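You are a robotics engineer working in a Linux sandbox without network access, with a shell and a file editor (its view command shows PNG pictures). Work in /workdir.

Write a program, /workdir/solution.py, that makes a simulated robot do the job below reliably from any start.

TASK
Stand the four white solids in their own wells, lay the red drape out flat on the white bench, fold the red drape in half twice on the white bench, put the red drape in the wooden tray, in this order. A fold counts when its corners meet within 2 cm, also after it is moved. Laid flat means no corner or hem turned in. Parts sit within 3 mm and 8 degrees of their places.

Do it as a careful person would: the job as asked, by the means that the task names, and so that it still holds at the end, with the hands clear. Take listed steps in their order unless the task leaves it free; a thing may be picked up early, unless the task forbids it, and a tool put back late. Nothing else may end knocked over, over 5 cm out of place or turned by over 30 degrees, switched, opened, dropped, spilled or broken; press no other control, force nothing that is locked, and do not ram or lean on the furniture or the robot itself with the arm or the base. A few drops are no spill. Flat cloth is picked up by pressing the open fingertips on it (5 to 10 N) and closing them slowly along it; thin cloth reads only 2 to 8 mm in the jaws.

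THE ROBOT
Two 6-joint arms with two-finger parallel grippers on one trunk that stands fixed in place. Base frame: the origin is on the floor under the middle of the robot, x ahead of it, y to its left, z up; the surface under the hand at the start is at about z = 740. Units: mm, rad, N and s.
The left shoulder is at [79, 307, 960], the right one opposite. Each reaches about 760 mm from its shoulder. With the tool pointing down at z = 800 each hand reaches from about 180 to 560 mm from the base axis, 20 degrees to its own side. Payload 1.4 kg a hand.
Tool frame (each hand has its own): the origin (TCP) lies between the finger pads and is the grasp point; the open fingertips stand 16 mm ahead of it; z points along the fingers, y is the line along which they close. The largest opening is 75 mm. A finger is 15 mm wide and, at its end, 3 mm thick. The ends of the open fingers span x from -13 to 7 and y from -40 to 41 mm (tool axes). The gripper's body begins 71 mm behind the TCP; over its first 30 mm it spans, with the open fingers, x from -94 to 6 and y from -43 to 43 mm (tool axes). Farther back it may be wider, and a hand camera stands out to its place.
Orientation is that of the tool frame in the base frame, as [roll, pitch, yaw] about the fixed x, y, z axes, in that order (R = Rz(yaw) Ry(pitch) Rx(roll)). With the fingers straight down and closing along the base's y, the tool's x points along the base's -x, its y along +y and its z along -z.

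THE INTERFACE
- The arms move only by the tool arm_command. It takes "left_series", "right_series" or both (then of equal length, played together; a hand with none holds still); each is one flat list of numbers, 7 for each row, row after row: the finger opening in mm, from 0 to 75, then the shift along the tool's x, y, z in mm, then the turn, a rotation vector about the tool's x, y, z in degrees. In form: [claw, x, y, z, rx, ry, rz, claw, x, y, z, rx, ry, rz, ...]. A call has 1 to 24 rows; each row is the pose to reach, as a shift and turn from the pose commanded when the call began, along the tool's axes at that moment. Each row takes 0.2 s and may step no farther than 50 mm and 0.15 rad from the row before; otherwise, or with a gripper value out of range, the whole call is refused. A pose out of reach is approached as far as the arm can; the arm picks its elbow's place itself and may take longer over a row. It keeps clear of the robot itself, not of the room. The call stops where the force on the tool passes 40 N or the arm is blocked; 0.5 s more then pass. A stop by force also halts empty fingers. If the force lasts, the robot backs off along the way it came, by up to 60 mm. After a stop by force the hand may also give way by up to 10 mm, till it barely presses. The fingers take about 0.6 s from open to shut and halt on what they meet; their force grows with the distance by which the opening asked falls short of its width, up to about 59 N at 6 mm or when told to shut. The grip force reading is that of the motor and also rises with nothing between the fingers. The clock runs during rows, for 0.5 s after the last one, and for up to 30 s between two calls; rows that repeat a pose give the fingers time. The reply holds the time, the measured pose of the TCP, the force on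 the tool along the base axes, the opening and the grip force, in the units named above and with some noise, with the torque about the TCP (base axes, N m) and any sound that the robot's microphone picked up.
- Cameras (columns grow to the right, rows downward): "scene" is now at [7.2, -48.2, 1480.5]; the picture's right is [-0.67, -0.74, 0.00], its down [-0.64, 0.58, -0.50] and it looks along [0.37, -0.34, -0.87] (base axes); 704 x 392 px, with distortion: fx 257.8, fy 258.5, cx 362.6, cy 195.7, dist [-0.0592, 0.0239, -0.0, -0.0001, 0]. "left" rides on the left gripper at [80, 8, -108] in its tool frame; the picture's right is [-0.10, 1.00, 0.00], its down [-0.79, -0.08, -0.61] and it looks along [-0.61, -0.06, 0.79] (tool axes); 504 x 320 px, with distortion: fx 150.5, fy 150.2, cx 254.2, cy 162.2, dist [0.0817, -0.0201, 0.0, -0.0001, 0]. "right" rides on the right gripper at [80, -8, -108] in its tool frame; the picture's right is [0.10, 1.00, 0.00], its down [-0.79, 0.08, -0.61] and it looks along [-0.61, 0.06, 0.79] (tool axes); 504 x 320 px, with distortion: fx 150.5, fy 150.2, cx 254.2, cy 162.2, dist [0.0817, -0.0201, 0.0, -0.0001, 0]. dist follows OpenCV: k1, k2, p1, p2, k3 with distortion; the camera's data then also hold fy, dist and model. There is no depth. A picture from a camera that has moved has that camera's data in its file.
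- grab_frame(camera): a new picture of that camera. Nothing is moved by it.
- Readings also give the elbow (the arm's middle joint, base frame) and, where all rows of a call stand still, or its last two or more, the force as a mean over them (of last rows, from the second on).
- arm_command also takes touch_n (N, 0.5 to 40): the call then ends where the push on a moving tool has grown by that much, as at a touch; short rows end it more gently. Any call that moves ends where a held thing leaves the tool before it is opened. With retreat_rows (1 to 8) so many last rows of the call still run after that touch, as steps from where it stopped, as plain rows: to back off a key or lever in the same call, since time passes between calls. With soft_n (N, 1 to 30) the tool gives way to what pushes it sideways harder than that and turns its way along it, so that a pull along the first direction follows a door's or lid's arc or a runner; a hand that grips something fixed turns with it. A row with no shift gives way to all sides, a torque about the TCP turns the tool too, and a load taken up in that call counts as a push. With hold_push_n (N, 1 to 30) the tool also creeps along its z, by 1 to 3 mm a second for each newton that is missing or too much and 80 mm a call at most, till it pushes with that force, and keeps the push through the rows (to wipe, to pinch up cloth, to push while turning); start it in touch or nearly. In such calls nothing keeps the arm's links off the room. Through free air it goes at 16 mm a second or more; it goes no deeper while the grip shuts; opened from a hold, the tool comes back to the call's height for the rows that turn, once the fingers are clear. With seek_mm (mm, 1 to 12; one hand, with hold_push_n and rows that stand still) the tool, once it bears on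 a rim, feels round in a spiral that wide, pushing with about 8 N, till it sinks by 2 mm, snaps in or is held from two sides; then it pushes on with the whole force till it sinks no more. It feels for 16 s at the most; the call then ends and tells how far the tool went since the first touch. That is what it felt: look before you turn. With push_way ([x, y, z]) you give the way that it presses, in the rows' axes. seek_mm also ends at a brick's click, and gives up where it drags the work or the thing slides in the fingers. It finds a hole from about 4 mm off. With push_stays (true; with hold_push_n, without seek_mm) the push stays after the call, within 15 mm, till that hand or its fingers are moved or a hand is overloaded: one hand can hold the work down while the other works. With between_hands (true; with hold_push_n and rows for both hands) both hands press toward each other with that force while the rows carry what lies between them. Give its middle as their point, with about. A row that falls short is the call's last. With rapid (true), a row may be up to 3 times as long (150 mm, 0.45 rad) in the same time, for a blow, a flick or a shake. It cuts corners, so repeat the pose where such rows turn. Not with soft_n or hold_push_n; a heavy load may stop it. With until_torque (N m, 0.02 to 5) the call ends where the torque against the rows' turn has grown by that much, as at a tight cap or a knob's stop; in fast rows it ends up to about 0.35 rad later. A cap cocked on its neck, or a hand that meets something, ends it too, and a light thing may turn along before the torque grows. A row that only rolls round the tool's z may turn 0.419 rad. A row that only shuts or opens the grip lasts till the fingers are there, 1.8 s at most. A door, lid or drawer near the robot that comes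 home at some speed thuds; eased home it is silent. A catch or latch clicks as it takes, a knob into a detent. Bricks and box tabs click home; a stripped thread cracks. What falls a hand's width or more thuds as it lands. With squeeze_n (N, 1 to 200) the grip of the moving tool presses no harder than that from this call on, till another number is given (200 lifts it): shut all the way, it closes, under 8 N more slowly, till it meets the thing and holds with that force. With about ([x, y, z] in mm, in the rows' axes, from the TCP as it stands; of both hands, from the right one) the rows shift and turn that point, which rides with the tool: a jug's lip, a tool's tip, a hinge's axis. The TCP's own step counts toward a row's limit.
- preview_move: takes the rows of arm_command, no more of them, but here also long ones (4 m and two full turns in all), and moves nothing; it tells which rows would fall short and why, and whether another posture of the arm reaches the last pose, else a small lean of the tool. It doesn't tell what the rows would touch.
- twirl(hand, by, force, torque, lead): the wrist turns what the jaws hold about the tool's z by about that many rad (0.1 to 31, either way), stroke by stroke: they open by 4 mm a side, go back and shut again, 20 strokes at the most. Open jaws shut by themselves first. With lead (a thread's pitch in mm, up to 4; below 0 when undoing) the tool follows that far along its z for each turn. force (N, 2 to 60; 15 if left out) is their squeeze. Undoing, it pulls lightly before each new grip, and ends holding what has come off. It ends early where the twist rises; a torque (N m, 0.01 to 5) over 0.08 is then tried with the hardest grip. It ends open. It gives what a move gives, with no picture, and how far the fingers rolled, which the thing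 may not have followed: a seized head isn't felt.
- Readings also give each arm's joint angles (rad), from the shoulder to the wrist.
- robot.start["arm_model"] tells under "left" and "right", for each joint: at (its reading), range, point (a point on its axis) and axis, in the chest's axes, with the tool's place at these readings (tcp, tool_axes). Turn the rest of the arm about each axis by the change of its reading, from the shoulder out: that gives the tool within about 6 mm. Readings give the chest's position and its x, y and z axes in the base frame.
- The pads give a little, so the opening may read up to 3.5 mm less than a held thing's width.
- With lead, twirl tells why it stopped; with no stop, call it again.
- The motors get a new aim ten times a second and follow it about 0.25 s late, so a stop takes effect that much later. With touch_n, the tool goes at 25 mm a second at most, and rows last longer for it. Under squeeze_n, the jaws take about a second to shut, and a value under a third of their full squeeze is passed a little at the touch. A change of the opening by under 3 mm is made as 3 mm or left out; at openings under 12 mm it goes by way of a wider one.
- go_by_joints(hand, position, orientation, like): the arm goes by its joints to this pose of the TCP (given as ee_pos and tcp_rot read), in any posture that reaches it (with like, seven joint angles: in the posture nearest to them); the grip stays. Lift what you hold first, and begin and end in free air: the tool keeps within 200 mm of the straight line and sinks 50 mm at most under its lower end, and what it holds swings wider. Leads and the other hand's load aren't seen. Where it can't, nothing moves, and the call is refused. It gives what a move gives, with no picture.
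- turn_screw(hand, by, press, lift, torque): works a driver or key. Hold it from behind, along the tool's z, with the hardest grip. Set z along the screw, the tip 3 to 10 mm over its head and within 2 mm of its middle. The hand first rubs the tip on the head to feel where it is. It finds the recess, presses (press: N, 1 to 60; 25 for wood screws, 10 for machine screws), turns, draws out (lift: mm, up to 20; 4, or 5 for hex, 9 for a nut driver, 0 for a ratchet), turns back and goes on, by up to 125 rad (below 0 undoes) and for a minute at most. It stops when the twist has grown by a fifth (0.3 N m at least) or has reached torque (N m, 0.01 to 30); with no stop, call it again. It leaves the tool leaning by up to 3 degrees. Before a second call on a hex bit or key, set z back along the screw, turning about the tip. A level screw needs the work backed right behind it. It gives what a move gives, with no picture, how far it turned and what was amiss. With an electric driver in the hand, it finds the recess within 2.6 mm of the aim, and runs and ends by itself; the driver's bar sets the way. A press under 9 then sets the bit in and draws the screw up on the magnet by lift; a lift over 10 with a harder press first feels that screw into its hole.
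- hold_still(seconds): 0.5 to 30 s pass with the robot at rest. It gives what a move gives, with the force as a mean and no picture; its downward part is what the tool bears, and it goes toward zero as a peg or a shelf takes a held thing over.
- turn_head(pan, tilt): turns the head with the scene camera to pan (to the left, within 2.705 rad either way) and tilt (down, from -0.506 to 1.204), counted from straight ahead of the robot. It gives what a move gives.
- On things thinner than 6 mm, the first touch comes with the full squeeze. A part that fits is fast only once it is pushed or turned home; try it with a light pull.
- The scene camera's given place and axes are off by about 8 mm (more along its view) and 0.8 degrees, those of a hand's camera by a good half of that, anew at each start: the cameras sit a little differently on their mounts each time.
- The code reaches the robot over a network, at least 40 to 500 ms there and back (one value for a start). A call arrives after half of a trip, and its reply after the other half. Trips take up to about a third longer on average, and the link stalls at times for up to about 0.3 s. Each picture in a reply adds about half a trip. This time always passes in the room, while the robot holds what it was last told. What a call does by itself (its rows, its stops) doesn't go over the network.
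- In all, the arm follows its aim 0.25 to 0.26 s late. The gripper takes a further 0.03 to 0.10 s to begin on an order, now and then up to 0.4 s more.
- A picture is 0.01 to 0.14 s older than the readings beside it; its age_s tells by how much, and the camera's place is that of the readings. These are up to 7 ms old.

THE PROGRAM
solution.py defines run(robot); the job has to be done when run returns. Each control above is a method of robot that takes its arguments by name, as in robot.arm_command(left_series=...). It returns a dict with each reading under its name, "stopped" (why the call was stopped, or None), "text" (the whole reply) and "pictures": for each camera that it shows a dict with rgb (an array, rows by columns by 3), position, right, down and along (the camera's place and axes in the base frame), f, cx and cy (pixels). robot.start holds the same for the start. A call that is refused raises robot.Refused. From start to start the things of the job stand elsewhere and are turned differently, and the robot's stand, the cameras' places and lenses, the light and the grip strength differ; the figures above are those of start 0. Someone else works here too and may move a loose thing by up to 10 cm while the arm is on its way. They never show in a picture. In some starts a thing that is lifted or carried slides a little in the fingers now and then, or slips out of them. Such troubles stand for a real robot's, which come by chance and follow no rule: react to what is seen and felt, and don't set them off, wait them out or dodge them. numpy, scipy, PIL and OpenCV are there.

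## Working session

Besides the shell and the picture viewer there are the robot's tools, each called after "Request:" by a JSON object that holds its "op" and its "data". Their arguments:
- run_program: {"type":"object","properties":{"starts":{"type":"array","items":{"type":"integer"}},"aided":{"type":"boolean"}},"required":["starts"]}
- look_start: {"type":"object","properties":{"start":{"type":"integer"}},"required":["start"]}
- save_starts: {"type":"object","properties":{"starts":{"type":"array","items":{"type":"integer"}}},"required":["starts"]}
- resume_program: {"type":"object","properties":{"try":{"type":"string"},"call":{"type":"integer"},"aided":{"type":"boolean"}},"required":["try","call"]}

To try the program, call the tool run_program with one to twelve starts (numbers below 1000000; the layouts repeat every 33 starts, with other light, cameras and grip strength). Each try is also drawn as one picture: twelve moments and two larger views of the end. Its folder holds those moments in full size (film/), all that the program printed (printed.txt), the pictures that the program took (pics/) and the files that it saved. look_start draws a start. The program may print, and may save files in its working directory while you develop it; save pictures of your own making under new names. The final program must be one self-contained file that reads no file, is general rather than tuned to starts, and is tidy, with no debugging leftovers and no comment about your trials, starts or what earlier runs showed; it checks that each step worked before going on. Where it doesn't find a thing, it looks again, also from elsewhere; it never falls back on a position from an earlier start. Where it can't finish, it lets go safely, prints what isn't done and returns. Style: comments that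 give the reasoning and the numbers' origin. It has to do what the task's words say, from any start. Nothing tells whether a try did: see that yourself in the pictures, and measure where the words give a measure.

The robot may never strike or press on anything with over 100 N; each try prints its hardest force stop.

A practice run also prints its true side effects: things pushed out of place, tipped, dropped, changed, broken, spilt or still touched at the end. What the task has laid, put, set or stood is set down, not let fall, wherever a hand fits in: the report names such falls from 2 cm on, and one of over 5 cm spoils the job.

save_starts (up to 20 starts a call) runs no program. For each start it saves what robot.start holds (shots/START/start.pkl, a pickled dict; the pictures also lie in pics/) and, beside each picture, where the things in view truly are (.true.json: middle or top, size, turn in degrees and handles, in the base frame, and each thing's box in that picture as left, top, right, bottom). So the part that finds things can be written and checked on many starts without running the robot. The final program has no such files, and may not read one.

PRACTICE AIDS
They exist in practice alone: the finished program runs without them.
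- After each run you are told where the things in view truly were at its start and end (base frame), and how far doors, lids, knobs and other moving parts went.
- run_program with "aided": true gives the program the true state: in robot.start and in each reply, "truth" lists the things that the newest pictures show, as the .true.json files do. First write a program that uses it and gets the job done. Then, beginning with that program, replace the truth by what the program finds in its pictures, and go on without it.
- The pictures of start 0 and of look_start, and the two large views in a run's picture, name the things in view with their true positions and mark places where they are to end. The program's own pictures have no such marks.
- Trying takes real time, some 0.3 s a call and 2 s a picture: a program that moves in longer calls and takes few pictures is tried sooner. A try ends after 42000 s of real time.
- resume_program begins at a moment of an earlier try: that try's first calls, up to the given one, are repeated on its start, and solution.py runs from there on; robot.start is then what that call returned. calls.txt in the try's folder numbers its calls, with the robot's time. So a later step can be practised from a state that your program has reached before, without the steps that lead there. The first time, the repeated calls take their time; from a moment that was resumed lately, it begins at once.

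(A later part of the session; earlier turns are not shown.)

```bash
cd /workdir && cat src/88_stow.py src/90_job.py src/x_dev.py src/x_job.py src/x_drape.py src/x_full.py
```

```text
# --------------------------------------------------------- stowing the drape

EDGE_BITE = 34.0  # from the packet's edge to the inner finger
OVER_RIM = 65.0   # held so high, the drooping ends of the packet's edge clear the tray's 28 mm rim
STOW_TILT = 40.0
PACKET = Prism("drape", 4, HALF, 0.1)  # its x axis points to the last fold


def spine_pinch(middle, out):
    """The pinch for the last fold, which alone wraps all four layers."""
    return Pinch(middle - EDGE_BITE * out, -out)


class Stowing:
    """The last step: the packet is drawn over the tray's rim by its last fold; hung up, it would collapse.

    It only keeps its shape if it is drawn straight, so it is first slid to face the tray.
    """

    def __init__(self, hands, spine):
        self.cell, self.hands, self.spine = hands.cell, hands, spine

    @staticmethod
    def entry(tray, way):
        """The tray's axis that is nearest to a way, and where the fingers end on it."""
        axis = level(heading(way) + wrap(tray.yaw - heading(way), np.pi / 2))
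        return axis, at_height(tray.p + 72 * axis, BENCH_Z)

    def grip(self, pinch, tray):
        """The best grip with which a hand also gets to the far side of the tray, or None."""
        axis, end = self.entry(tray, -pinch.way)
        turn = wrap(heading(axis) - heading(-pinch.way))
        return max((grip for arm in self.cell.arms for grip in self.hands.grips(arm, [pinch], tray) if any(
            arm.leeway(end + 35 * UP, tool_turn(grip.yaw + turn, grip.lean + more)) > 0.06 for more in (0, 0.3, -0.3))),
            key=lambda grip: grip.merit - norm(end - grip.arm.shoulder) / 2000, default=None)

    def berth(self, quad, tray):
        """The best place beside the tray from which to draw the packet in, or None."""
        def cost(packet):
            return (crowding(self.cell, packet, tray) + norm(packet.p - quad.p) / 150
                    + abs(wrap(packet.yaw - heading(quad.out[3]))) / 2 + abs((packet.p - tray.p) @ packet.R[:, 1]) / 40)

        packets = [PACKET.at(at_height(tray.p + R @ [-297, aside, 0], BENCH_Z), R)
                   for R in (rz(tray.yaw + k * np.pi / 2) for k in range(4)) for aside in (0, 25, -25, 50, -50)]
        for packet in sorted(packets, key=cost):
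            way = [packet.at(packet.p + t * (quad.p - packet.p)) for t in (0.3, 0.6)]
            if (crowding(self.cell, packet, tray) < 6 and all(room_round(p, [tray, self.cell.holder]) > 20 for p in way)
                    and self.grip(spine_pinch(packet.place(HALF / 2 * level(0)), packet.R[:, 0]), tray)):
                return packet
        return None

    def line_up(self, quad):
        """Shift the tray, or else the packet, if they aren't yet placed for the pull; tells whether that was done."""
        cell, view = self.cell, quad.outline.view
        goal = nearest_place(cell, cell.tray, 330, lambda tray: (
            sample(view.open, view.project(tray.place(0.9 * tray.corners))).all() and self.berth(quad, tray)))
        if not goal:
            raise Failed("no hand can draw the drape into the tray")
        if norm(goal.p - cell.tray.p) > 12:
            cell.shift(cell.tray, goal)
            return True
        berth = self.berth(quad, goal)
        turn, (ahead, aside, _) = wrap(berth.yaw - heading(quad.out[3])), (quad.p - berth.p) @ berth.R
        print("   berth", berth.p[:2], "turn %.0f ahead %.0f aside %.0f" % (np.degrees(turn), ahead, aside))  # dev
        if abs(turn) < 0.2 and -100 < ahead < 14 and abs(aside) < 35:
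            return False
        plan = self.hands.slide_plan(quad.p, berth.p, turn)
        if not plan:
            raise Failed("no hand can turn the folded drape to the tray")
        self.hands.slide(quad.outline, *plan)
        self.spine = berth.R[:, 0]
        return True

    def pull(self, quad):
        cell, hands = self.cell, self.hands
        grip = self.grip(spine_pinch(quad.middles[3], quad.out[3]), cell.tray)
        if not grip:
            raise Failed("no hand can draw the drape into the tray")
        hands.take([grip], quad.outline)
        cell.refind(cell.tray, cell.look())
        layers(quad.out[3])  # dev
        start, (axis, end) = grip.pinch.inner, self.entry(cell.tray, quad.out[3])
        turn, far = rz(heading(axis) - heading(quad.out[3])), (end - start) @ axis
        if far > 100:
            hands.carry({grip.arm: [start + 25 * axis + OVER_RIM * UP]}, tilted(axis, STOW_TILT) @ turn, step=12, rest=0)
            # The packet trails the hand, so that makes for the tray's axis early.
            hands.carry({grip.arm: [end - by * axis + OVER_RIM * UP for by in (far / 2, 45)]}, step=14, rest=0)
        layers(axis)  # dev
        hands.carry({grip.arm: [end + 20 * UP]}, step=12)
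        cell.settle([grip.arm])
        layers(axis)  # dev
        hands.release(axis, 30, [15 * axis + 18 * UP])
        self.spine = axis

    def run(self):
        cell = self.cell
        for _ in range(8):
            quad = Quad(Outline(cell.glance()), heading(self.spine))
            beyond = abs((quad.outline.points - cell.tray.p) @ cell.tray.R)[:, :2].max(1)
            show(quad.outline.view, [cell.tray], "stow"); drape("stow"); layers(self.spine); print("   beyond %.0f" % beyond.max()); keep(cell, site=(SHEET.p, SHEET.R), yaw=heading(-self.spine))  # dev
            if beyond.max() < 130:
                return
            if beyond.min() < 130 or not self.line_up(quad):
                self.pull(quad)
        raise Failed("the drape would not lie within the tray")
# -------------------------------------------------------------------- the job

STEPS = ["stand the solids in their wells", "lay the drape out flat", "fold the drape twice",
         "put the drape in the tray"]
ATTEMPTS = 3


class Job:
    """The steps in their order, each begun again when it goes wrong."""

    def __init__(self, robot):
        self.cell = Cell(robot)
        self.hands = Hands(self.cell)
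        self.seating, self.spreading = Seating(self.cell), Spreading(self.hands)
        self.done = 0  # how many of the steps

    def persist(self, step):
        """Run a step, and again as long as it fails before it has disturbed the drape."""
        for _ in range(3):
            try:
                return step()
            except Moved as trouble:
                print(f"Looking again: {trouble}.")
                self.hands.give_up(self.spreading.site)
        raise Failed("the drape could not be gripped")

    def drape(self):
        for _ in range(ATTEMPTS):
            self.done = 1
            self.spreading.run()
            try:
                self.done, folding = 2, Folding(self.hands, self.spreading.site)
                self.persist(folding.first)
                stowing = Stowing(self.hands, self.persist(folding.second))
                self.done = 3
                self.persist(stowing.run)
                self.done = 4
                return
            except Failed as trouble:
                print(f"Laying the drape out again: {trouble}.")
                self.hands.give_up(self.spreading.site)
        raise Failed("the drape did not come out right in any attempt")

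    def work(self):
        self.cell.survey()
        self.seating.run()
        print("SEATED call", SPY[0].calls, "real %.0f" % (time.time() - T0)); keep(self.cell)  # dev
        self.drape()

    def free_hands(self):
        """After a step has been given up: let go of what is still held, and stand clear."""
        if any(arm.claw == 0 for arm in self.cell.arms):
            self.hands.give_up(self.spreading.site)
        self.cell.park(self.cell.arms)

    def put_back(self, thing):
        """Slide the tray or the holder back to where it stood."""
        cell, home = self.cell, self.cell.homes.get(thing and thing.name)
        if home:
            cell.glance()
            if norm(thing.p - home.p) > 30 or abs(wrap(thing.yaw - home.yaw)) > 0.3:
                cell.shift(thing, home)
                if thing is cell.holder and self.done:
                    self.seating.finish()

    def run(self):
        cell = self.cell
        for part in (self.work, self.free_hands, lambda: self.put_back(cell.tray),
                     lambda: self.put_back(cell.holder), self.free_hands):
            try:
                part()
            except (Failed, cell.robot.Refused) as trouble:
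                print(f"Giving this up: {trouble}.")
                print(traceback.format_exc())  # dev
        print("Not done: " + "; ".join(STEPS[self.done:]) + "." if self.done < len(STEPS) else "All steps are done.")


def run(robot):
    Job(robot).run()
import os, pickle, time, traceback
np.set_printoptions(precision=1, suppress=True, linewidth=170)
T0, LIMIT = time.time(), 3300
_log = open("log.txt", "w")
_texts = open("texts.txt", "w")
def print(*a):
    _log.write(" ".join(map(str, a)).replace(".0,", ",").replace(".0]", "]") + "\n"); _log.flush()
TRUTH, SPY = {}, []
START = int(os.getcwd().split("start")[-1].split("_")[0]) if "start" in os.getcwd() else -1
def show(view, things, tag, points=(), scale=2):
    im = cv2.resize(np.clip(view.colour[..., ::-1] * 215, 0, 255).astype(np.uint8), None, fx=scale, fy=scale, interpolation=cv2.INTER_CUBIC)
    sets = [t.place(t.edges(view.p)[0]) for t in things if t] + [np.reshape(p, (-1, 3)) for p in points]
    for P, col in zip(sets, itertools.cycle([(0, 255, 0), (255, 0, 0), (0, 255, 255), (255, 0, 255), (255, 255, 0)])):
        for u in view.project(P):
            if abs(u).max() < 5000: cv2.circle(im, tuple(int(round(16 * ((x + .5) * scale - .5))) for x in u), 16 if len(P) > 8 else 40, col, -1, cv2.LINE_AA, 4)
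    name = "dbg_%03d_%s" % (SPY[0].calls, tag); cv2.imwrite(name + ".jpg", im)
    v = copy.copy(view); v.evidence = {}; v.colour = v.colour.astype(np.float16); v.grey = None
    pickle.dump(dict(view={k: x for k, x in v.__dict__.items() if k != "camera"}, things=[(t.name, t.p, t.R) for t in things if t], points=points, truth=dict(TRUTH)), open(name + ".pkl", "wb"))
def miss(solid):
    t = next((t for n, t in TRUTH.items() if n.endswith(solid.name) and "centre" in t), None)
    return t and "vs truth %s tilt %.0f/%d" % (solid.p - t["centre"], np.degrees(np.arccos(min(1, solid.R[2, 2]))), t["tilt"])
class Spy:
    """Counts calls and keeps the truth."""
    def __init__(self, robot):
        self._r = robot; self.start = robot.start; self.Refused = robot.Refused; self.calls = 0; self.truth = TRUTH; SPY.append(self); self._see(robot.start)
    def _see(self, r):
        self.truth.update({t["name"]: t for t in r.get("truth") or []})
    def __getattr__(self, name):
        f = getattr(self._r, name)
        def call(**kw):
            if time.time() - T0 > LIMIT: raise TimeoutError("dev limit")
            self.calls += 1; r = f(**kw); self._see(r)
            _texts.write("%d %s %r\n" % (self.calls, name, {k: v for k, v in r.items() if k in ("text", "stopped")})); _texts.flush()
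            return r
        return call
def run(robot):
    try: main(Spy(robot))
    except Exception: print(traceback.format_exc())
    print("real %.0f" % (time.time() - T0))
def drape(tag=""):
    d = TRUTH.get("red drape")
    if d: print("DRAPE", tag, d["own_corners"], "open", d["lies_open"], "top", d["top_z"], "call", SPY[0].calls, "real %.0f" % (time.time() - T0))
def keep(cell, **more):
    g = cell.first_glance, cell.robot, cell.reply; cell.first_glance = cell.robot = cell.reply = None
    def plain(o):
        if isinstance(o, (Arm, Camera, Prism)): return {k: v for k, v in o.__dict__.items() if k != "arm"}
    pickle.dump(dict(arms=[plain(a) for a in cell.arms], cams=[plain(c) for c in cell.cameras.values()], things={k: plain(getattr(cell, k)) for k in ("holder", "tray", "board", "bench")},
                     solids={k: (s.p, s.R) for k, s in cell.solids.items()}, seated=cell.seated, homes={k: (s.p, s.R) for k, s in cell.homes.items()}, more=more), open("keep_%03d.pkl" % SPY[0].calls, "wb"))
    cell.first_glance, cell.robot, cell.reply = g
def restore(robot, run, call):
    d = pickle.load(open("/workdir/runs/%s/keep_%03d.pkl" % (run, call), "rb")); robot.calls = call
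    robot.start = dict(pickle.load(open("/workdir/shots/0/start.pkl", "rb")), **{k: v for k, v in robot.start.items() if k != "pictures"})
    c = Cell(robot)
    for o, s in zip(c.arms + list(c.cameras.values()), d["arms"] + d["cams"]): o.__dict__.update(s)
    for k, s in d["things"].items(): o = copy.copy(HOLDER); o.__dict__.update(s); setattr(c, k, o)
    shapes = {s.name: s for s in SOLIDS + [HOLDER, TRAY]}
    c.solids = {k: shapes[k].at(*v) for k, v in d["solids"].items()}; c.homes = {k: shapes[k].at(*v) for k, v in d["homes"].items()}; c.seated = d["seated"]
    return c, d["more"]
def own(): return np.array(TRUTH["red drape"]["own_corners"], float) * [1, 1, 0] + BENCH_Z * UP
def variant():
    v = open("/tmp/variants").read().split("\n"); open("/tmp/variants", "w").write("\n".join(v[1:])); print("VARIANT", v[0]); return eval("dict(%s)" % v[0])
def tips(cell): print("     tips", *[fingertips(a.pose) for a in cell.arms if a.claw == 0], [a.width for a in cell.arms if a.claw == 0])
def is_corner(p): return "red drape" in TRUTH and "".join(str(i) for i, d in enumerate(norm(own() - p)) if d < 25)
def gaps(n, R):
    """Where the corners lie from the lowest one, in axes R (x toward the free hems)."""
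    if "red drape" not in TRUTH: return
    o = np.array(TRUTH["red drape"]["own_corners"], float) @ R
    if n == 1:
        o = o[np.argsort(-o[:, 1])]; pairs = [p[np.argsort(p[:, 2])] for p in (o[:2], o[2:])]
        print("GAPS1", *[(p[1] - p[0]).round() for p in pairs], "worst %.0f" % max(norm(p[1] - p[0]) for p in pairs))
    else:
        o = o[np.argsort(o[:, 2])]; print("GAPS%d" % n, *(o[1:] - o[0]).round(), "worst %.0f xy %.0f" % (cdist(o, o).max(), cdist(o[:, :2], o[:, :2]).max()))
def inframe(cell, f):
    if "red drape" in TRUTH: print("   FRAME corners", *((np.array(TRUTH["red drape"]["own_corners"]) - f.p) @ f.R).round(), "tips", *[((fingertips(a.pose) - f.p) @ f.R).round() for a in cell.arms if a.claw == 0])
def layers(spine):
    if "red drape" in TRUTH:
        o = np.array(TRUTH["red drape"]["own_corners"], float) @ rz(heading(-spine))
        print("GAPS3", *(o - o.mean(0)).round(), "worst %.0f" % cdist(o, o).max())


def main(robot):
    v = variant(); exec(v.get("x", ""), globals())
    c, more = restore(robot, v["run"], v["call"])
    job = Job.__new__(Job); job.cell = c; job.hands = Hands(c); job.spreading = Spreading(job.hands); job.spreading.site = SHEET.at(*more["site"])
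    job.spreading.by_hem = more.get("by_hem", 0)
    if "site" in v: job.spreading.site.p[:2] = v["site"]
    f = Folding(job.hands, job.spreading.site); spine = -level(more.get("yaw", 0))
    if "s" in v["do"]: job.spreading.run()
    if "1" in v["do"]: job.persist(f.first)
    if "2" in v["do"]: spine = job.persist(f.second)
    if "t" in v["do"]: job.persist(Stowing(job.hands, spine).run)
    if "b" in v["do"]: job.put_back(c.tray); layers(level(0))


def main(robot):
    globals().update(ATTEMPTS=1, ROUNDS=7)
    exec(dict(l.split(" ", 1) for l in open("/tmp/bystart").read().strip().split("\n")).get(str(START), ""), globals())
    job = Job(robot); job.seating.run = job.seating.finish = lambda: None; job.put_back = lambda thing: None
    try: job.run()
    finally: print("DONE", job.done, "calls", robot.calls)


def main(robot):
    globals().update(ATTEMPTS=1, ROUNDS=14)
    job = Job(robot)
    try: job.run()
    finally: print("DONE", job.done, "calls", robot.calls)
```

```bash
cd /workdir && cat src/65_room.py src/70_see_drape.py src/80_spread.py
```

```text
# ---------------------------------------------------------------- making room

DRAPE = 395.0  # the side of the square drape
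SHEET = Prism("drape", 4, DRAPE, 0.1)
LAY_REACH = 740.0    # from a shoulder to a corner over which the hand can still hold the drape up
NEAREST_X = 214.0    # nearer than this, the robot's beam keeps an upright hand from the hem
ROOM = 30.0          # wanted round the flat drape, which lands within 20 mm of its aim
FINGER_ROOM = 45.0   # wanted beside an edge that is to be pinched


def pinched(margin, ample):
    """A cost that is zero for an ample margin, 1 for none and infinite for less."""
    return np.inf if margin < 0 else max(0.0, 1 - margin / ample) ** 2


def site_cost(cell, site):
    """How bad a place is for the flat drape; its x axis is the way in which the drape is drawn out."""
    corners = site.place(site.corners[:4])
    reaches = norm((corners - np.repeat([cell.left.shoulder, cell.right.shoulder], 2, 0))[:, :2])
    cost = 2 * pinched(LAY_REACH - reaches.max(), 110) + pinched(corners[:, 0].min() - NEAREST_X, 25)
    if cost == np.inf:
        return cost
    beside_holder = room_round(site, [cell.holder]) - ROOM / 2
    # The tray is easy to shift; the filled holder is left alone if at all possible.
    return (cost + pinched(cell.edge_gap(corners).min() - 8, ROOM) + pinched(cell.wall_gap(corners, 0) - 40, ROOM)
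            + pinched(room_round(site, [cell.board]) - 8, ROOM) + 1.5 * site.yaw ** 2
            + min(pinched(beside_holder, 40), 1.5 + abs(beside_holder) / 25)
            + max(0.0, FINGER_ROOM - room_round(site, [cell.tray])) / 300)


def free_places(cell, thing, within):
    """The poses on the bench to which the holder or the tray can slide straight, the nearest first."""
    steps = np.arange(-15, 16) * within / 15
    turns = (0.0, wrap(cell.bench.yaw - thing.yaw, np.pi / 2))[:1 + (thing is cell.tray)]
    others = cell.neighbours(thing)
    least = min(8.0, room_round(thing, others) - 1)
    for x, y, turn in sorted(itertools.product(steps, steps, turns), key=lambda m: np.hypot(*m[:2]) + 150 * abs(m[2])):
        way = [thing.at(thing.p + [t * x, t * y, 0], rz(t * turn) @ thing.R) for t in (1, 0.75, 0.5, 0.25)]
        corners = way[0].place(thing.corners)
        if (cell.edge_gap(corners).min() > -thing.across / 9 and cell.wall_gap(corners, 0) > 20
                and all(room_round(pose, others) > least for pose in way)):
            yield way[0]


def nearest_place(cell, thing, within, suits):
    """The nearest free place that suits and to which a hand can bring the thing, or None."""
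    if suits(thing):
        return thing
    tried = []
    for goal in free_places(cell, thing, within):
        if all(norm(goal.p - p) > within / 8 for p in tried) and suits(goal):
            if cell.shift_plan(thing, goal)[0] > 0:
                return goal
            tried.append(goal.p)
            if len(tried) == 6:
                break
    return None


def plan_site(cell):
    """Where to lay the drape out, and where the holder and the tray must stand for that."""
    sites = [SHEET.at([x, y, BENCH_Z], rz(np.radians(yaw)))
             for x, y, yaw in itertools.product(range(390, 521, 10), range(-450, 451, 10), range(-30, 31, 5))]
    tried = []
    for cost, site in sorted(((site_cost(cell, site), site) for site in sites), key=first):
        if cost == np.inf:
            break
        if all(norm(site.p - p) > 15 for p in tried):
            tried.append(site.p)
            goals = {thing: nearest_place(cell, thing, within, lambda goal: room_round(goal, [site]) > least(goal))
                     for thing, within, least in ((cell.holder, 180, lambda goal: ROOM / (1 + (goal is cell.holder))),
                                                  (cell.tray, 260, lambda goal: FINGER_ROOM))}
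            if all(goals.values()):
                print("site", site.p[:2], round(np.degrees(site.yaw)), "%.2f" % cost, len(tried), [(goal.p - thing.p)[:2] for thing, goal in goals.items()])  # dev
                return site, goals
    raise Failed("there is no room to lay the drape out")


def clear_site(cell, site):
    """The site if it is still free, else a new one, with the holder and the tray shifted off it."""
    if site and room_round(site, [cell.holder, cell.tray]) > 5:
        return site
    site, goals = plan_site(cell)
    for thing, goal in goals.items():
        cell.shift(thing, goal)
    return site
# ---------------------------------------------------------- seeing the drape

CLOTH_Z = BENCH_Z + 1.5
OUTLINE_STEP = 2.0
ZOOM = 3  # outlines are traced in a picture enlarged so many times


def cloth_mask(view):
    """The drape in the enlarged picture, cut where its colour is half blended with the ground's."""
    # This mix of the colours is near zero for white, grey, wood and blue alike.
    redness = view.colour @ np.float32([1, -2, 1])
    core = cv2.morphologyEx(np.uint8(view.red & (redness > 0.05)), cv2.MORPH_OPEN, disc(1))
    share = redness / np.maximum(cv2.dilate(cv2.blur(redness, (3, 3)), disc(2)), 0.05)
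    share = np.maximum(share * cv2.dilate(core, disc(2)), cv2.erode(core, disc(1)))
    return np.uint8(cv2.resize(share, None, fx=ZOOM, fy=ZOOM, interpolation=cv2.INTER_LINEAR) > 0.5)


def fit_line(points):
    """A point on the best line, its direction from the first point on, and the scatter about it."""
    middle = points.mean(0)
    _, spread, axes = np.linalg.svd(points - middle, full_matrices=False)
    return middle, axes[0] * np.sign(axes[0] @ (points[-1] - points[0])), spread[1] / len(points) ** 0.5


def crossing(one, other):
    """Where two fitted lines meet."""
    return one[0] + one[1] * np.linalg.lstsq(np.array([one[1], -other[1]]).T, other[0] - one[0], rcond=None)[0][0]


class Tip:
    """A place where an outline juts out, with the two edges that lead away from it."""

    def __init__(self, outline, index):
        self.index = index
        runs = [outline.run(index, way * DRAPE) for way in (1, -1)]
        # The picture's blur rounds off the first few millimetres.
        lines = [fit_line(run[3:22]) for run in runs]
        _, self.hems, scatters = zip(*lines)
        self.angle = np.arccos(np.clip(np.dot(*self.hems), -1, 1))
        self.bluntness = norm(crossing(*lines) - runs[0][0])
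        self.p = crossing(*lines) if self.bluntness < 7 else runs[0][0]
        self.scatter = max(scatters)
        self.lengths = [self.smooth_length(run) for run in runs]
        inside = self.p + np.mgrid[8:41:4, 8:41:4].reshape(2, -1).T @ np.array(self.hems)
        self.roughness = np.log(sample(outline.view.grey, outline.view.project(inside)) + 0.02).std()
        doubts = [(self.angle - np.pi / 2) / 0.2, self.bluntness / 10, self.scatter / 1.0, self.roughness / 0.1,
                  60 / sum(self.lengths)]
        self.cornerness = 1 / (1 + np.square(doubts).sum() ** 2)

    @staticmethod
    def smooth_length(run):
        """How far an edge goes on without a kink."""
        ways = unit(run[10:] - run[3:-7])
        kinks = np.append((ways[7:] * ways[:-7]).sum(1) < np.cos(0.4), True)
        return (kinks.argmax() + 12) * OUTLINE_STEP


class Outline:
    """The drape's outline in a view, as points on the bench, anticlockwise."""

    def __init__(self, view):
        self.view = view
        contours = cv2.findContours(cloth_mask(view), cv2.RETR_EXTERNAL, cv2.CHAIN_APPROX_NONE)[0]
        contour = max(contours, key=cv2.contourArea, default=())
        if len(contour) < 60 * ZOOM:
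            raise Failed("the drape is not to be seen")
        points = view.on_plane((contour[:, 0] + 0.5) / ZOOM - 0.5, CLOTH_Z)
        points = np.clip(np.mean([np.roll(points, k, 0) for k in range(-2, 3)], 0), -1200, 1200)
        area = cv2.contourArea(np.float32(points[:, :2]), oriented=True)
        points, self.area = points[::1 if area > 0 else -1], abs(area)
        way = np.cumsum(norm(points - np.roll(points, 1, 0)))
        stops = np.arange(0, way[-1], OUTLINE_STEP)
        self.points = np.array([np.interp(stops, way, k, period=way[-1]) for k in points.T]).T

    def run(self, index, length):
        """The points from index on for so many mm, clockwise if that is below zero."""
        steps = np.sign(length) * np.arange(abs(length) / OUTLINE_STEP)
        return self.points[(index + steps.astype(int)) % len(self.points)]

    def tips(self):
        ahead, behind = (unit(np.roll(self.points, k, 0) - self.points) for k in (-9, 9))
        turn = np.arctan2(np.cross(ahead, behind)[:, 2], -(ahead * behind).sum(1))
        sharpest = turn >= np.max([np.roll(turn, k) for k in range(-9, 10)], 0)
        seen = sample(cv2.erode(self.view.open, disc(2)), self.view.project(self.points)) > 0
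        return [Tip(self, i) for i in np.flatnonzero(sharpest & seen & (turn > 0.45))]

    def end(self, way):
        """The tip that lies farthest that way."""
        return Tip(self, (self.points @ way).argmax())

    def lack(self, place):
        """How far a place lies outside the outline."""
        return -cv2.pointPolygonTest(np.float32(self.points[:, :2]), tuple(place[:2]), True)

    def agreement(self, view, place):
        """How well another view agrees on the cloth round a place: its overlap over the union."""
        spots = at_height(place, CLOTH_Z) + np.mgrid[-90:91:6, -90:91:6, 0:1].reshape(3, -1).T
        (was_red, was_bare), (is_red, is_bare) = (sample(np.dstack([v.red & v.open, v.bench]), v.project(spots)).T
                                                  for v in (self.view, view))
        overlap = (was_red & is_red).sum() + 1
        return overlap / (overlap + (was_red & is_bare | was_bare & is_red).sum())

    def bare(self, frame):
        """The points that have the bench beside them, not a hand, and the outward normals there, in a frame."""
        out = np.cross(unit(np.roll(self.points, -4, 0) - np.roll(self.points, 4, 0)), UP)
        bare = sample(self.view.bench, self.view.project(self.points + 10 * out)) > 0
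        return (self.points[bare] - frame.p) @ frame.R, out[bare] @ frame.R

    def find_end(self, guess, width):
        """The frame in the middle of a straight end of the drape, x pointing away from the cloth.

        Hands may hide the corners, so it is fitted to the end's edge and to the side edges next to it.
        """
        frame = guess
        for reach in (75, 25, 10):
            (x, y, _), (ahead, aside, _) = (table.T for table in self.bare(frame))
            on_end = (ahead > 0.85) & (abs(x) < reach) & (abs(y) < width / 2 + reach)
            if on_end.sum() < width / 4 / OUTLINE_STEP:
                raise Failed("the end of the drape does not lie where it should")
            slope, shift = siegelslopes(x[on_end], y[on_end])
            near = abs(x - shift - slope * y + 50) < 40
            offsets = [(y + slope * (x - shift - slope * y) - side * width / 2)[near & (side * aside > 0.85)]
                       for side in (1, -1)]
            offsets = [np.median(o[abs(o) < reach]) for o in offsets if (abs(o) < reach).sum() > 5]
            if not offsets:
                raise Failed("the sides of the drape are hidden")
            middle = np.mean(offsets)
            frame = frame.at(frame.place(np.array([shift + slope * middle, middle, 0])), frame.R @ rz(-np.arctan(slope)))
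        return frame


class Quad:
    """Four corners fitted to an outline, anticlockwise from the far left one as seen along yaw."""

    def __init__(self, outline, yaw):
        self.outline = outline
        box = cv2.boxPoints(cv2.minAreaRect(np.float32(outline.points[:, :2])))
        ways = sorted(box - box.mean(0), key=lambda way: (heading(way) - yaw) % (2 * np.pi))
        # Each corner is the point that lies farthest out between the box's two sides there.
        ends = [(outline.points[:, :2] @ (unit(way - ways[i - 1]) + unit(way - ways[i - 3]))).argmax()
                for i, way in enumerate(ways)]
        runs = [outline.run(a, max(30, (b - a) % len(outline.points)) * OUTLINE_STEP)
                for a, b in zip(ends, np.roll(ends, -1))]
        # The sides' ends are left out, so that a corner that is turned in is found where it belongs.
        self.corners = np.array([crossing(*(fit_line(run[len(run) // 9:len(run) * 2 // 5])
                                            for run in (runs[i - 1][::-1], runs[i]))) for i in range(4)])
        sides = np.roll(self.corners, -1, 0) - self.corners
        self.p, self.lengths, self.out = self.corners.mean(0), norm(sides), np.cross(unit(sides), UP)
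        self.middles = self.corners + sides / 2
        self.blunt = np.array([outline.lack(corner) for corner in self.corners])
        self.waves = np.array([abs((run[len(run) // 9:-len(run) // 9] - corner) @ out).max()
                               for run, corner, out in zip(runs, self.corners, self.out)])
        print("   quad", self.p[:2], "len", self.lengths, "blunt", self.blunt, "waves", self.waves, "area %.3f" % (outline.area / DRAPE ** 2))  # dev
# ------------------------------------------------------- spreading the drape

ROUNDS = 45  # of laying and stroking together
BLUNT = 10.0  # blur alone rounds a corner off by up to so much
CORNER = 0.3
HANG = DRAPE - 28          # how much of the drape hangs from a pinched edge
PLEATED_HANG = DRAPE - 64  # and from a pleated hem


def near_hem(sheet):
    """The left and the right end of the side of a prism that faces the robot."""
    return sheet.place(sheet.corners[1:3])


def is_whole(quad):
    """The cloth is springy, so whatever is turned in takes 20 mm or more from the outline."""
    return quad.outline.area > 0.945 * DRAPE ** 2 and quad.lengths.min() > DRAPE - 22 and quad.blunt.max() < BLUNT


def is_flat(quad):
    return is_whole(quad) and quad.waves.max() < 14 and abs(quad.out[0] @ quad.out[1] + quad.out[2] @ quad.out[3]) < 0.15


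def is_hem(quad, side):
    return abs(quad.lengths[side] - DRAPE) < 45 and quad.waves[side] < 25


class Spreading:
    """The second step: from a heap to a flat square.

    Two tips of the outline are lifted, pulled apart and drawn over the bench, till a whole
    hem trails out. Then the drape is lifted by that hem and laid again.
    """

    def __init__(self, hands):
        self.cell, self.hands, self.site = hands.cell, hands, None
        self.by_hem = 0      # how often on end it has been laid by a hem
        self.last_held = []  # where the hands let go
        self.missed = []     # where they have got no hold since then
        self.stroked = []    # and the corners over which they have stroked

    def run(self):
        cell, hands = self.cell, self.hands
        for _ in range(ROUNDS):
            view, site = cell.glance(), self.site
            self.site = clear_site(cell, site)
            quad = Quad(Outline(view if self.site is site else cell.glance()), self.site.yaw)
            drape("spread"); keep(cell, site=(self.site.p, self.site.R), by_hem=self.by_hem); show(quad.outline.view, [], "spread", [quad.outline.points])  # dev
            try:
                if self.smooth(quad):
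                    continue
                if is_flat(quad):
                    return
                grips, turn, by_hem = self.choose(quad)
                self.missed += [grip.pinch.inner for grip in grips]
                self.take(grips, quad.outline)
                self.stroked, self.by_hem = [], by_hem * (self.by_hem + 1)
                self.lay(turn, by_hem) if len(grips) == 2 else self.trail(*grips)
                self.missed = []
            except Failed as trouble:
                print(f"Taking the drape anew: {trouble}.")
                hands.give_up(self.site)
        raise Failed("the drape would not lie flat")

    def smooth(self, quad):
        """Stroke along the near or the far hem over a corner that is turned in; tells whether that was done.

        A stroke off the line of the threads would pull the square askew.
        """
        for side, corner in ((1, 1), (1, 2), (3, 3), (3, 0))[:4 if quad.outline.area > 0.88 * DRAPE ** 2 else 2]:
            blunt, way = max(quad.blunt[corner], BLUNT), unit(quad.corners[corner] - quad.middles[side])
            if (is_hem(quad, side) and corner not in self.stroked and blunt < 45
                    and (blunt > BLUNT or quad.lengths[side] < DRAPE - 14)):
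                self.stroked.append(corner)
                p = quad.corners[corner] - (6 + 0.6 * blunt) * quad.out[side]
                if self.hands.stroke(quad.outline, p - (45 + 1.5 * blunt) * way, p + 10 * way):
                    return True
        return False

    def promise(self, tip):
        """A factor that makes a tip the less worth trying, the more often it has been tried in vain."""
        return 0.3 ** sum(norm(tip.p - p) < 60 for p in self.missed)

    def pairs(self, outline):
        """Pairs of tips, anticlockwise, by how likely they are to be the ends of one hem."""
        pairs = []
        for a, b in itertools.permutations(outline.tips(), 2):
            span, way = norm(b.p - a.p), unit(b.p - a.p)
            edge = outline.run(a.index, (b.index - a.index) % len(outline.points) * OUTLINE_STEP)
            bulge = np.cross(edge - a.p, way)[:, 2]
            straight = 1 / (1 + (bulge.max() / 20) ** 2 + (bulge.min() / 40) ** 2)
            merit = (a.cornerness + 0.2) * (b.cornerness + 0.2) * straight * min(span / DRAPE, 2 - span / DRAPE) ** 2
            # The same grips would only give the same shape again.
            if self.last_held and cdist([a.p, b.p], self.last_held).min(1).max() < 70:
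                merit *= 0.1 + 0.5 * a.cornerness * b.cornerness
            merit *= self.promise(a) * self.promise(b)
            if span > 170 and len(edge) < 0.55 * len(outline.points):
                pairs.append((merit * self.cell.chance.uniform(0.7, 1), a, b))
        return sorted(pairs, key=first, reverse=True)

    def turn(self, left, right):
        """The turn that lines two places up with the site."""
        return wrap(self.site.yaw + np.pi / 2 - heading(left - right))

    def tip_grips(self, left, right, across):
        return self.hands.pair(*((corner_pleats if CORNER < tip.cornerness else tip_pinches)(tip.p, tip.hems, across)
                                 for tip in (left, right)))

    def choose(self, quad):
        """The grips for the next lay, the turn that lines them up with the site, and whether they hold a hem."""
        for grips, turn, by_hem in self.choices(quad):
            if grips and abs(turn) < 1.9:
                return grips, turn, by_hem
        raise Failed("no part of the drape is within reach")

    def choices(self, quad):
        hands, outline, pairs = self.hands, quad.outline, self.pairs(quad.outline)[:12]
        if outline.area < 0.38 * DRAPE ** 2 and len(self.missed) < 4 and not self.last_held:
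            # A gathered square keeps its hems round the outside, so the heap's front is about one hem.
            back, leftward = self.cell.bench.R.T[:2]
            a, b = outline.end(leftward - back), outline.end(-leftward - 0.2 * back)
            a.cornerness, b.cornerness = 1.0, 0.0
            yield self.tip_grips(a, b, back), self.turn(a.p, b.p), False
        if self.by_hem < 1 + 2 * is_whole(quad):
            for _, a, b in pairs:
                if abs(norm(b.p - a.p) - DRAPE) < 25 and min(a.cornerness, b.cornerness) * self.promise(a) > 0.02:
                    yield hands.hem_pair((a.p, b.p), near_hem(self.site)), self.turn(a.p, b.p), True
        if is_hem(quad, 1) and outline.area > 0.6 * DRAPE ** 2 and len(self.missed) < 6:
            # Turning the drape over brings up what is tucked under; it is held clear of its corners for that.
            ends = outline.points[cdist(quad.corners[1:3] - 100 * quad.out[1], outline.points).argmin(1)]
            yield hands.pair(*zip(middle_pleats(*ends))), self.turn(*ends), False
        best = 0.0, None, 0.0
        for merit, a, b in pairs:
            across = np.cross(UP, unit(b.p - a.p))
            for left, right in ((a, b), (b, a)):
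                turn = self.turn(left.p, right.p)
                grips = merit > best[0] and abs(turn) < 1.9 and self.tip_grips(left, right, across)
                if grips:
                    # Fingers that close along the lifted edge curl the hems beside it.
                    share = np.prod([0.3 + 0.7 * (grip.pinch.way @ across) ** 4 for grip in grips])
                    print("  pair %.3f %.2f" % (merit, share), [(t.p[:2].round().tolist(), round(float(t.cornerness), 2), is_corner(t.p)) for t in (left, right)])  # dev
                    best = max(best, (merit * share * (1 - 0.15 * turn ** 2), grips, turn), key=first)
        yield *best[1:], False
        for tip in sorted(outline.tips(), reverse=True,
                          key=lambda tip: self.promise(tip) * (tip.cornerness + self.cell.chance.uniform(0, 0.5))):
            yield hands.grips(self.cell.nearest_arm(tip.p), tip_pinches(tip.p, tip.hems, np.zeros(3)))[:1], 0.0, False

    def take(self, grips, outline):
        """Pinch; a hand that gets nothing tries again farther in, as a raised tip looks farther out than it is."""
        hands = self.hands
        hands.approach(grips, outline)
        hands.pinch(grips)
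        for grip in grips:
            if grip.arm.width < EMPTY:
                deeper = type(grip.pinch)(grip.pinch.inner + 15 * grip.pinch.way, grip.pinch.way)
                hands.pinch([Grip(grip.arm, deeper, grip.yaw, grip.lean)])
                if grip.arm.width < EMPTY:
                    raise Moved("the fingers got no cloth")

    def lay(self, turn, pleated):
        """Lift the drape clear, pull it taut and draw it over the bench.

        A pleated hem is drawn toward the robot, so that it lands with the same face up. Anything
        else is drawn away, so that the free corners come to lie near, where they are easy to pleat.
        """
        cell, hands, site = self.cell, self.hands, self.site
        hang, span = PLEATED_HANG if pleated else HANG, norm(fingertips(cell.left.pose) - fingertips(cell.right.pose))
        hands.raise_both(120, rest=0)
        hands.carry(hands.abreast(site, span, (40 if pleated else -40, hang + 45)), rz(turn), step=35)
        span = hands.stretch(560)
        hands.carry(hands.abreast(site, span, (200 if pleated else -190, hang + 22)), rest=6)
        if pleated:
            hands.set_down(near_hem(site), (hang - 47, hang - 20))
        else:
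            hands.carry(hands.abreast(site, min(span, DRAPE), (-130, hang - 20), (115, 45), (130, 25)), step=28)
            hands.release(site.R[:, 0])
        self.last_held = [at_height(fingertips(arm.goal), BENCH_Z) for arm in cell.arms]

    def trail(self, grip):
        """With one hand, string the drape out across the site, where both hands get at it."""
        side, self.last_held = -SIDE[grip.arm.hand], []
        way = self.site.place(np.array([[0, -60 * side, HANG], [0, 170 * side, 20]]))
        self.hands.carry({grip.arm: [fingertips(grip.arm.goal) + 200 * UP, *way]}, step=20)
        self.hands.release(side * self.site.R[:, 1])
```

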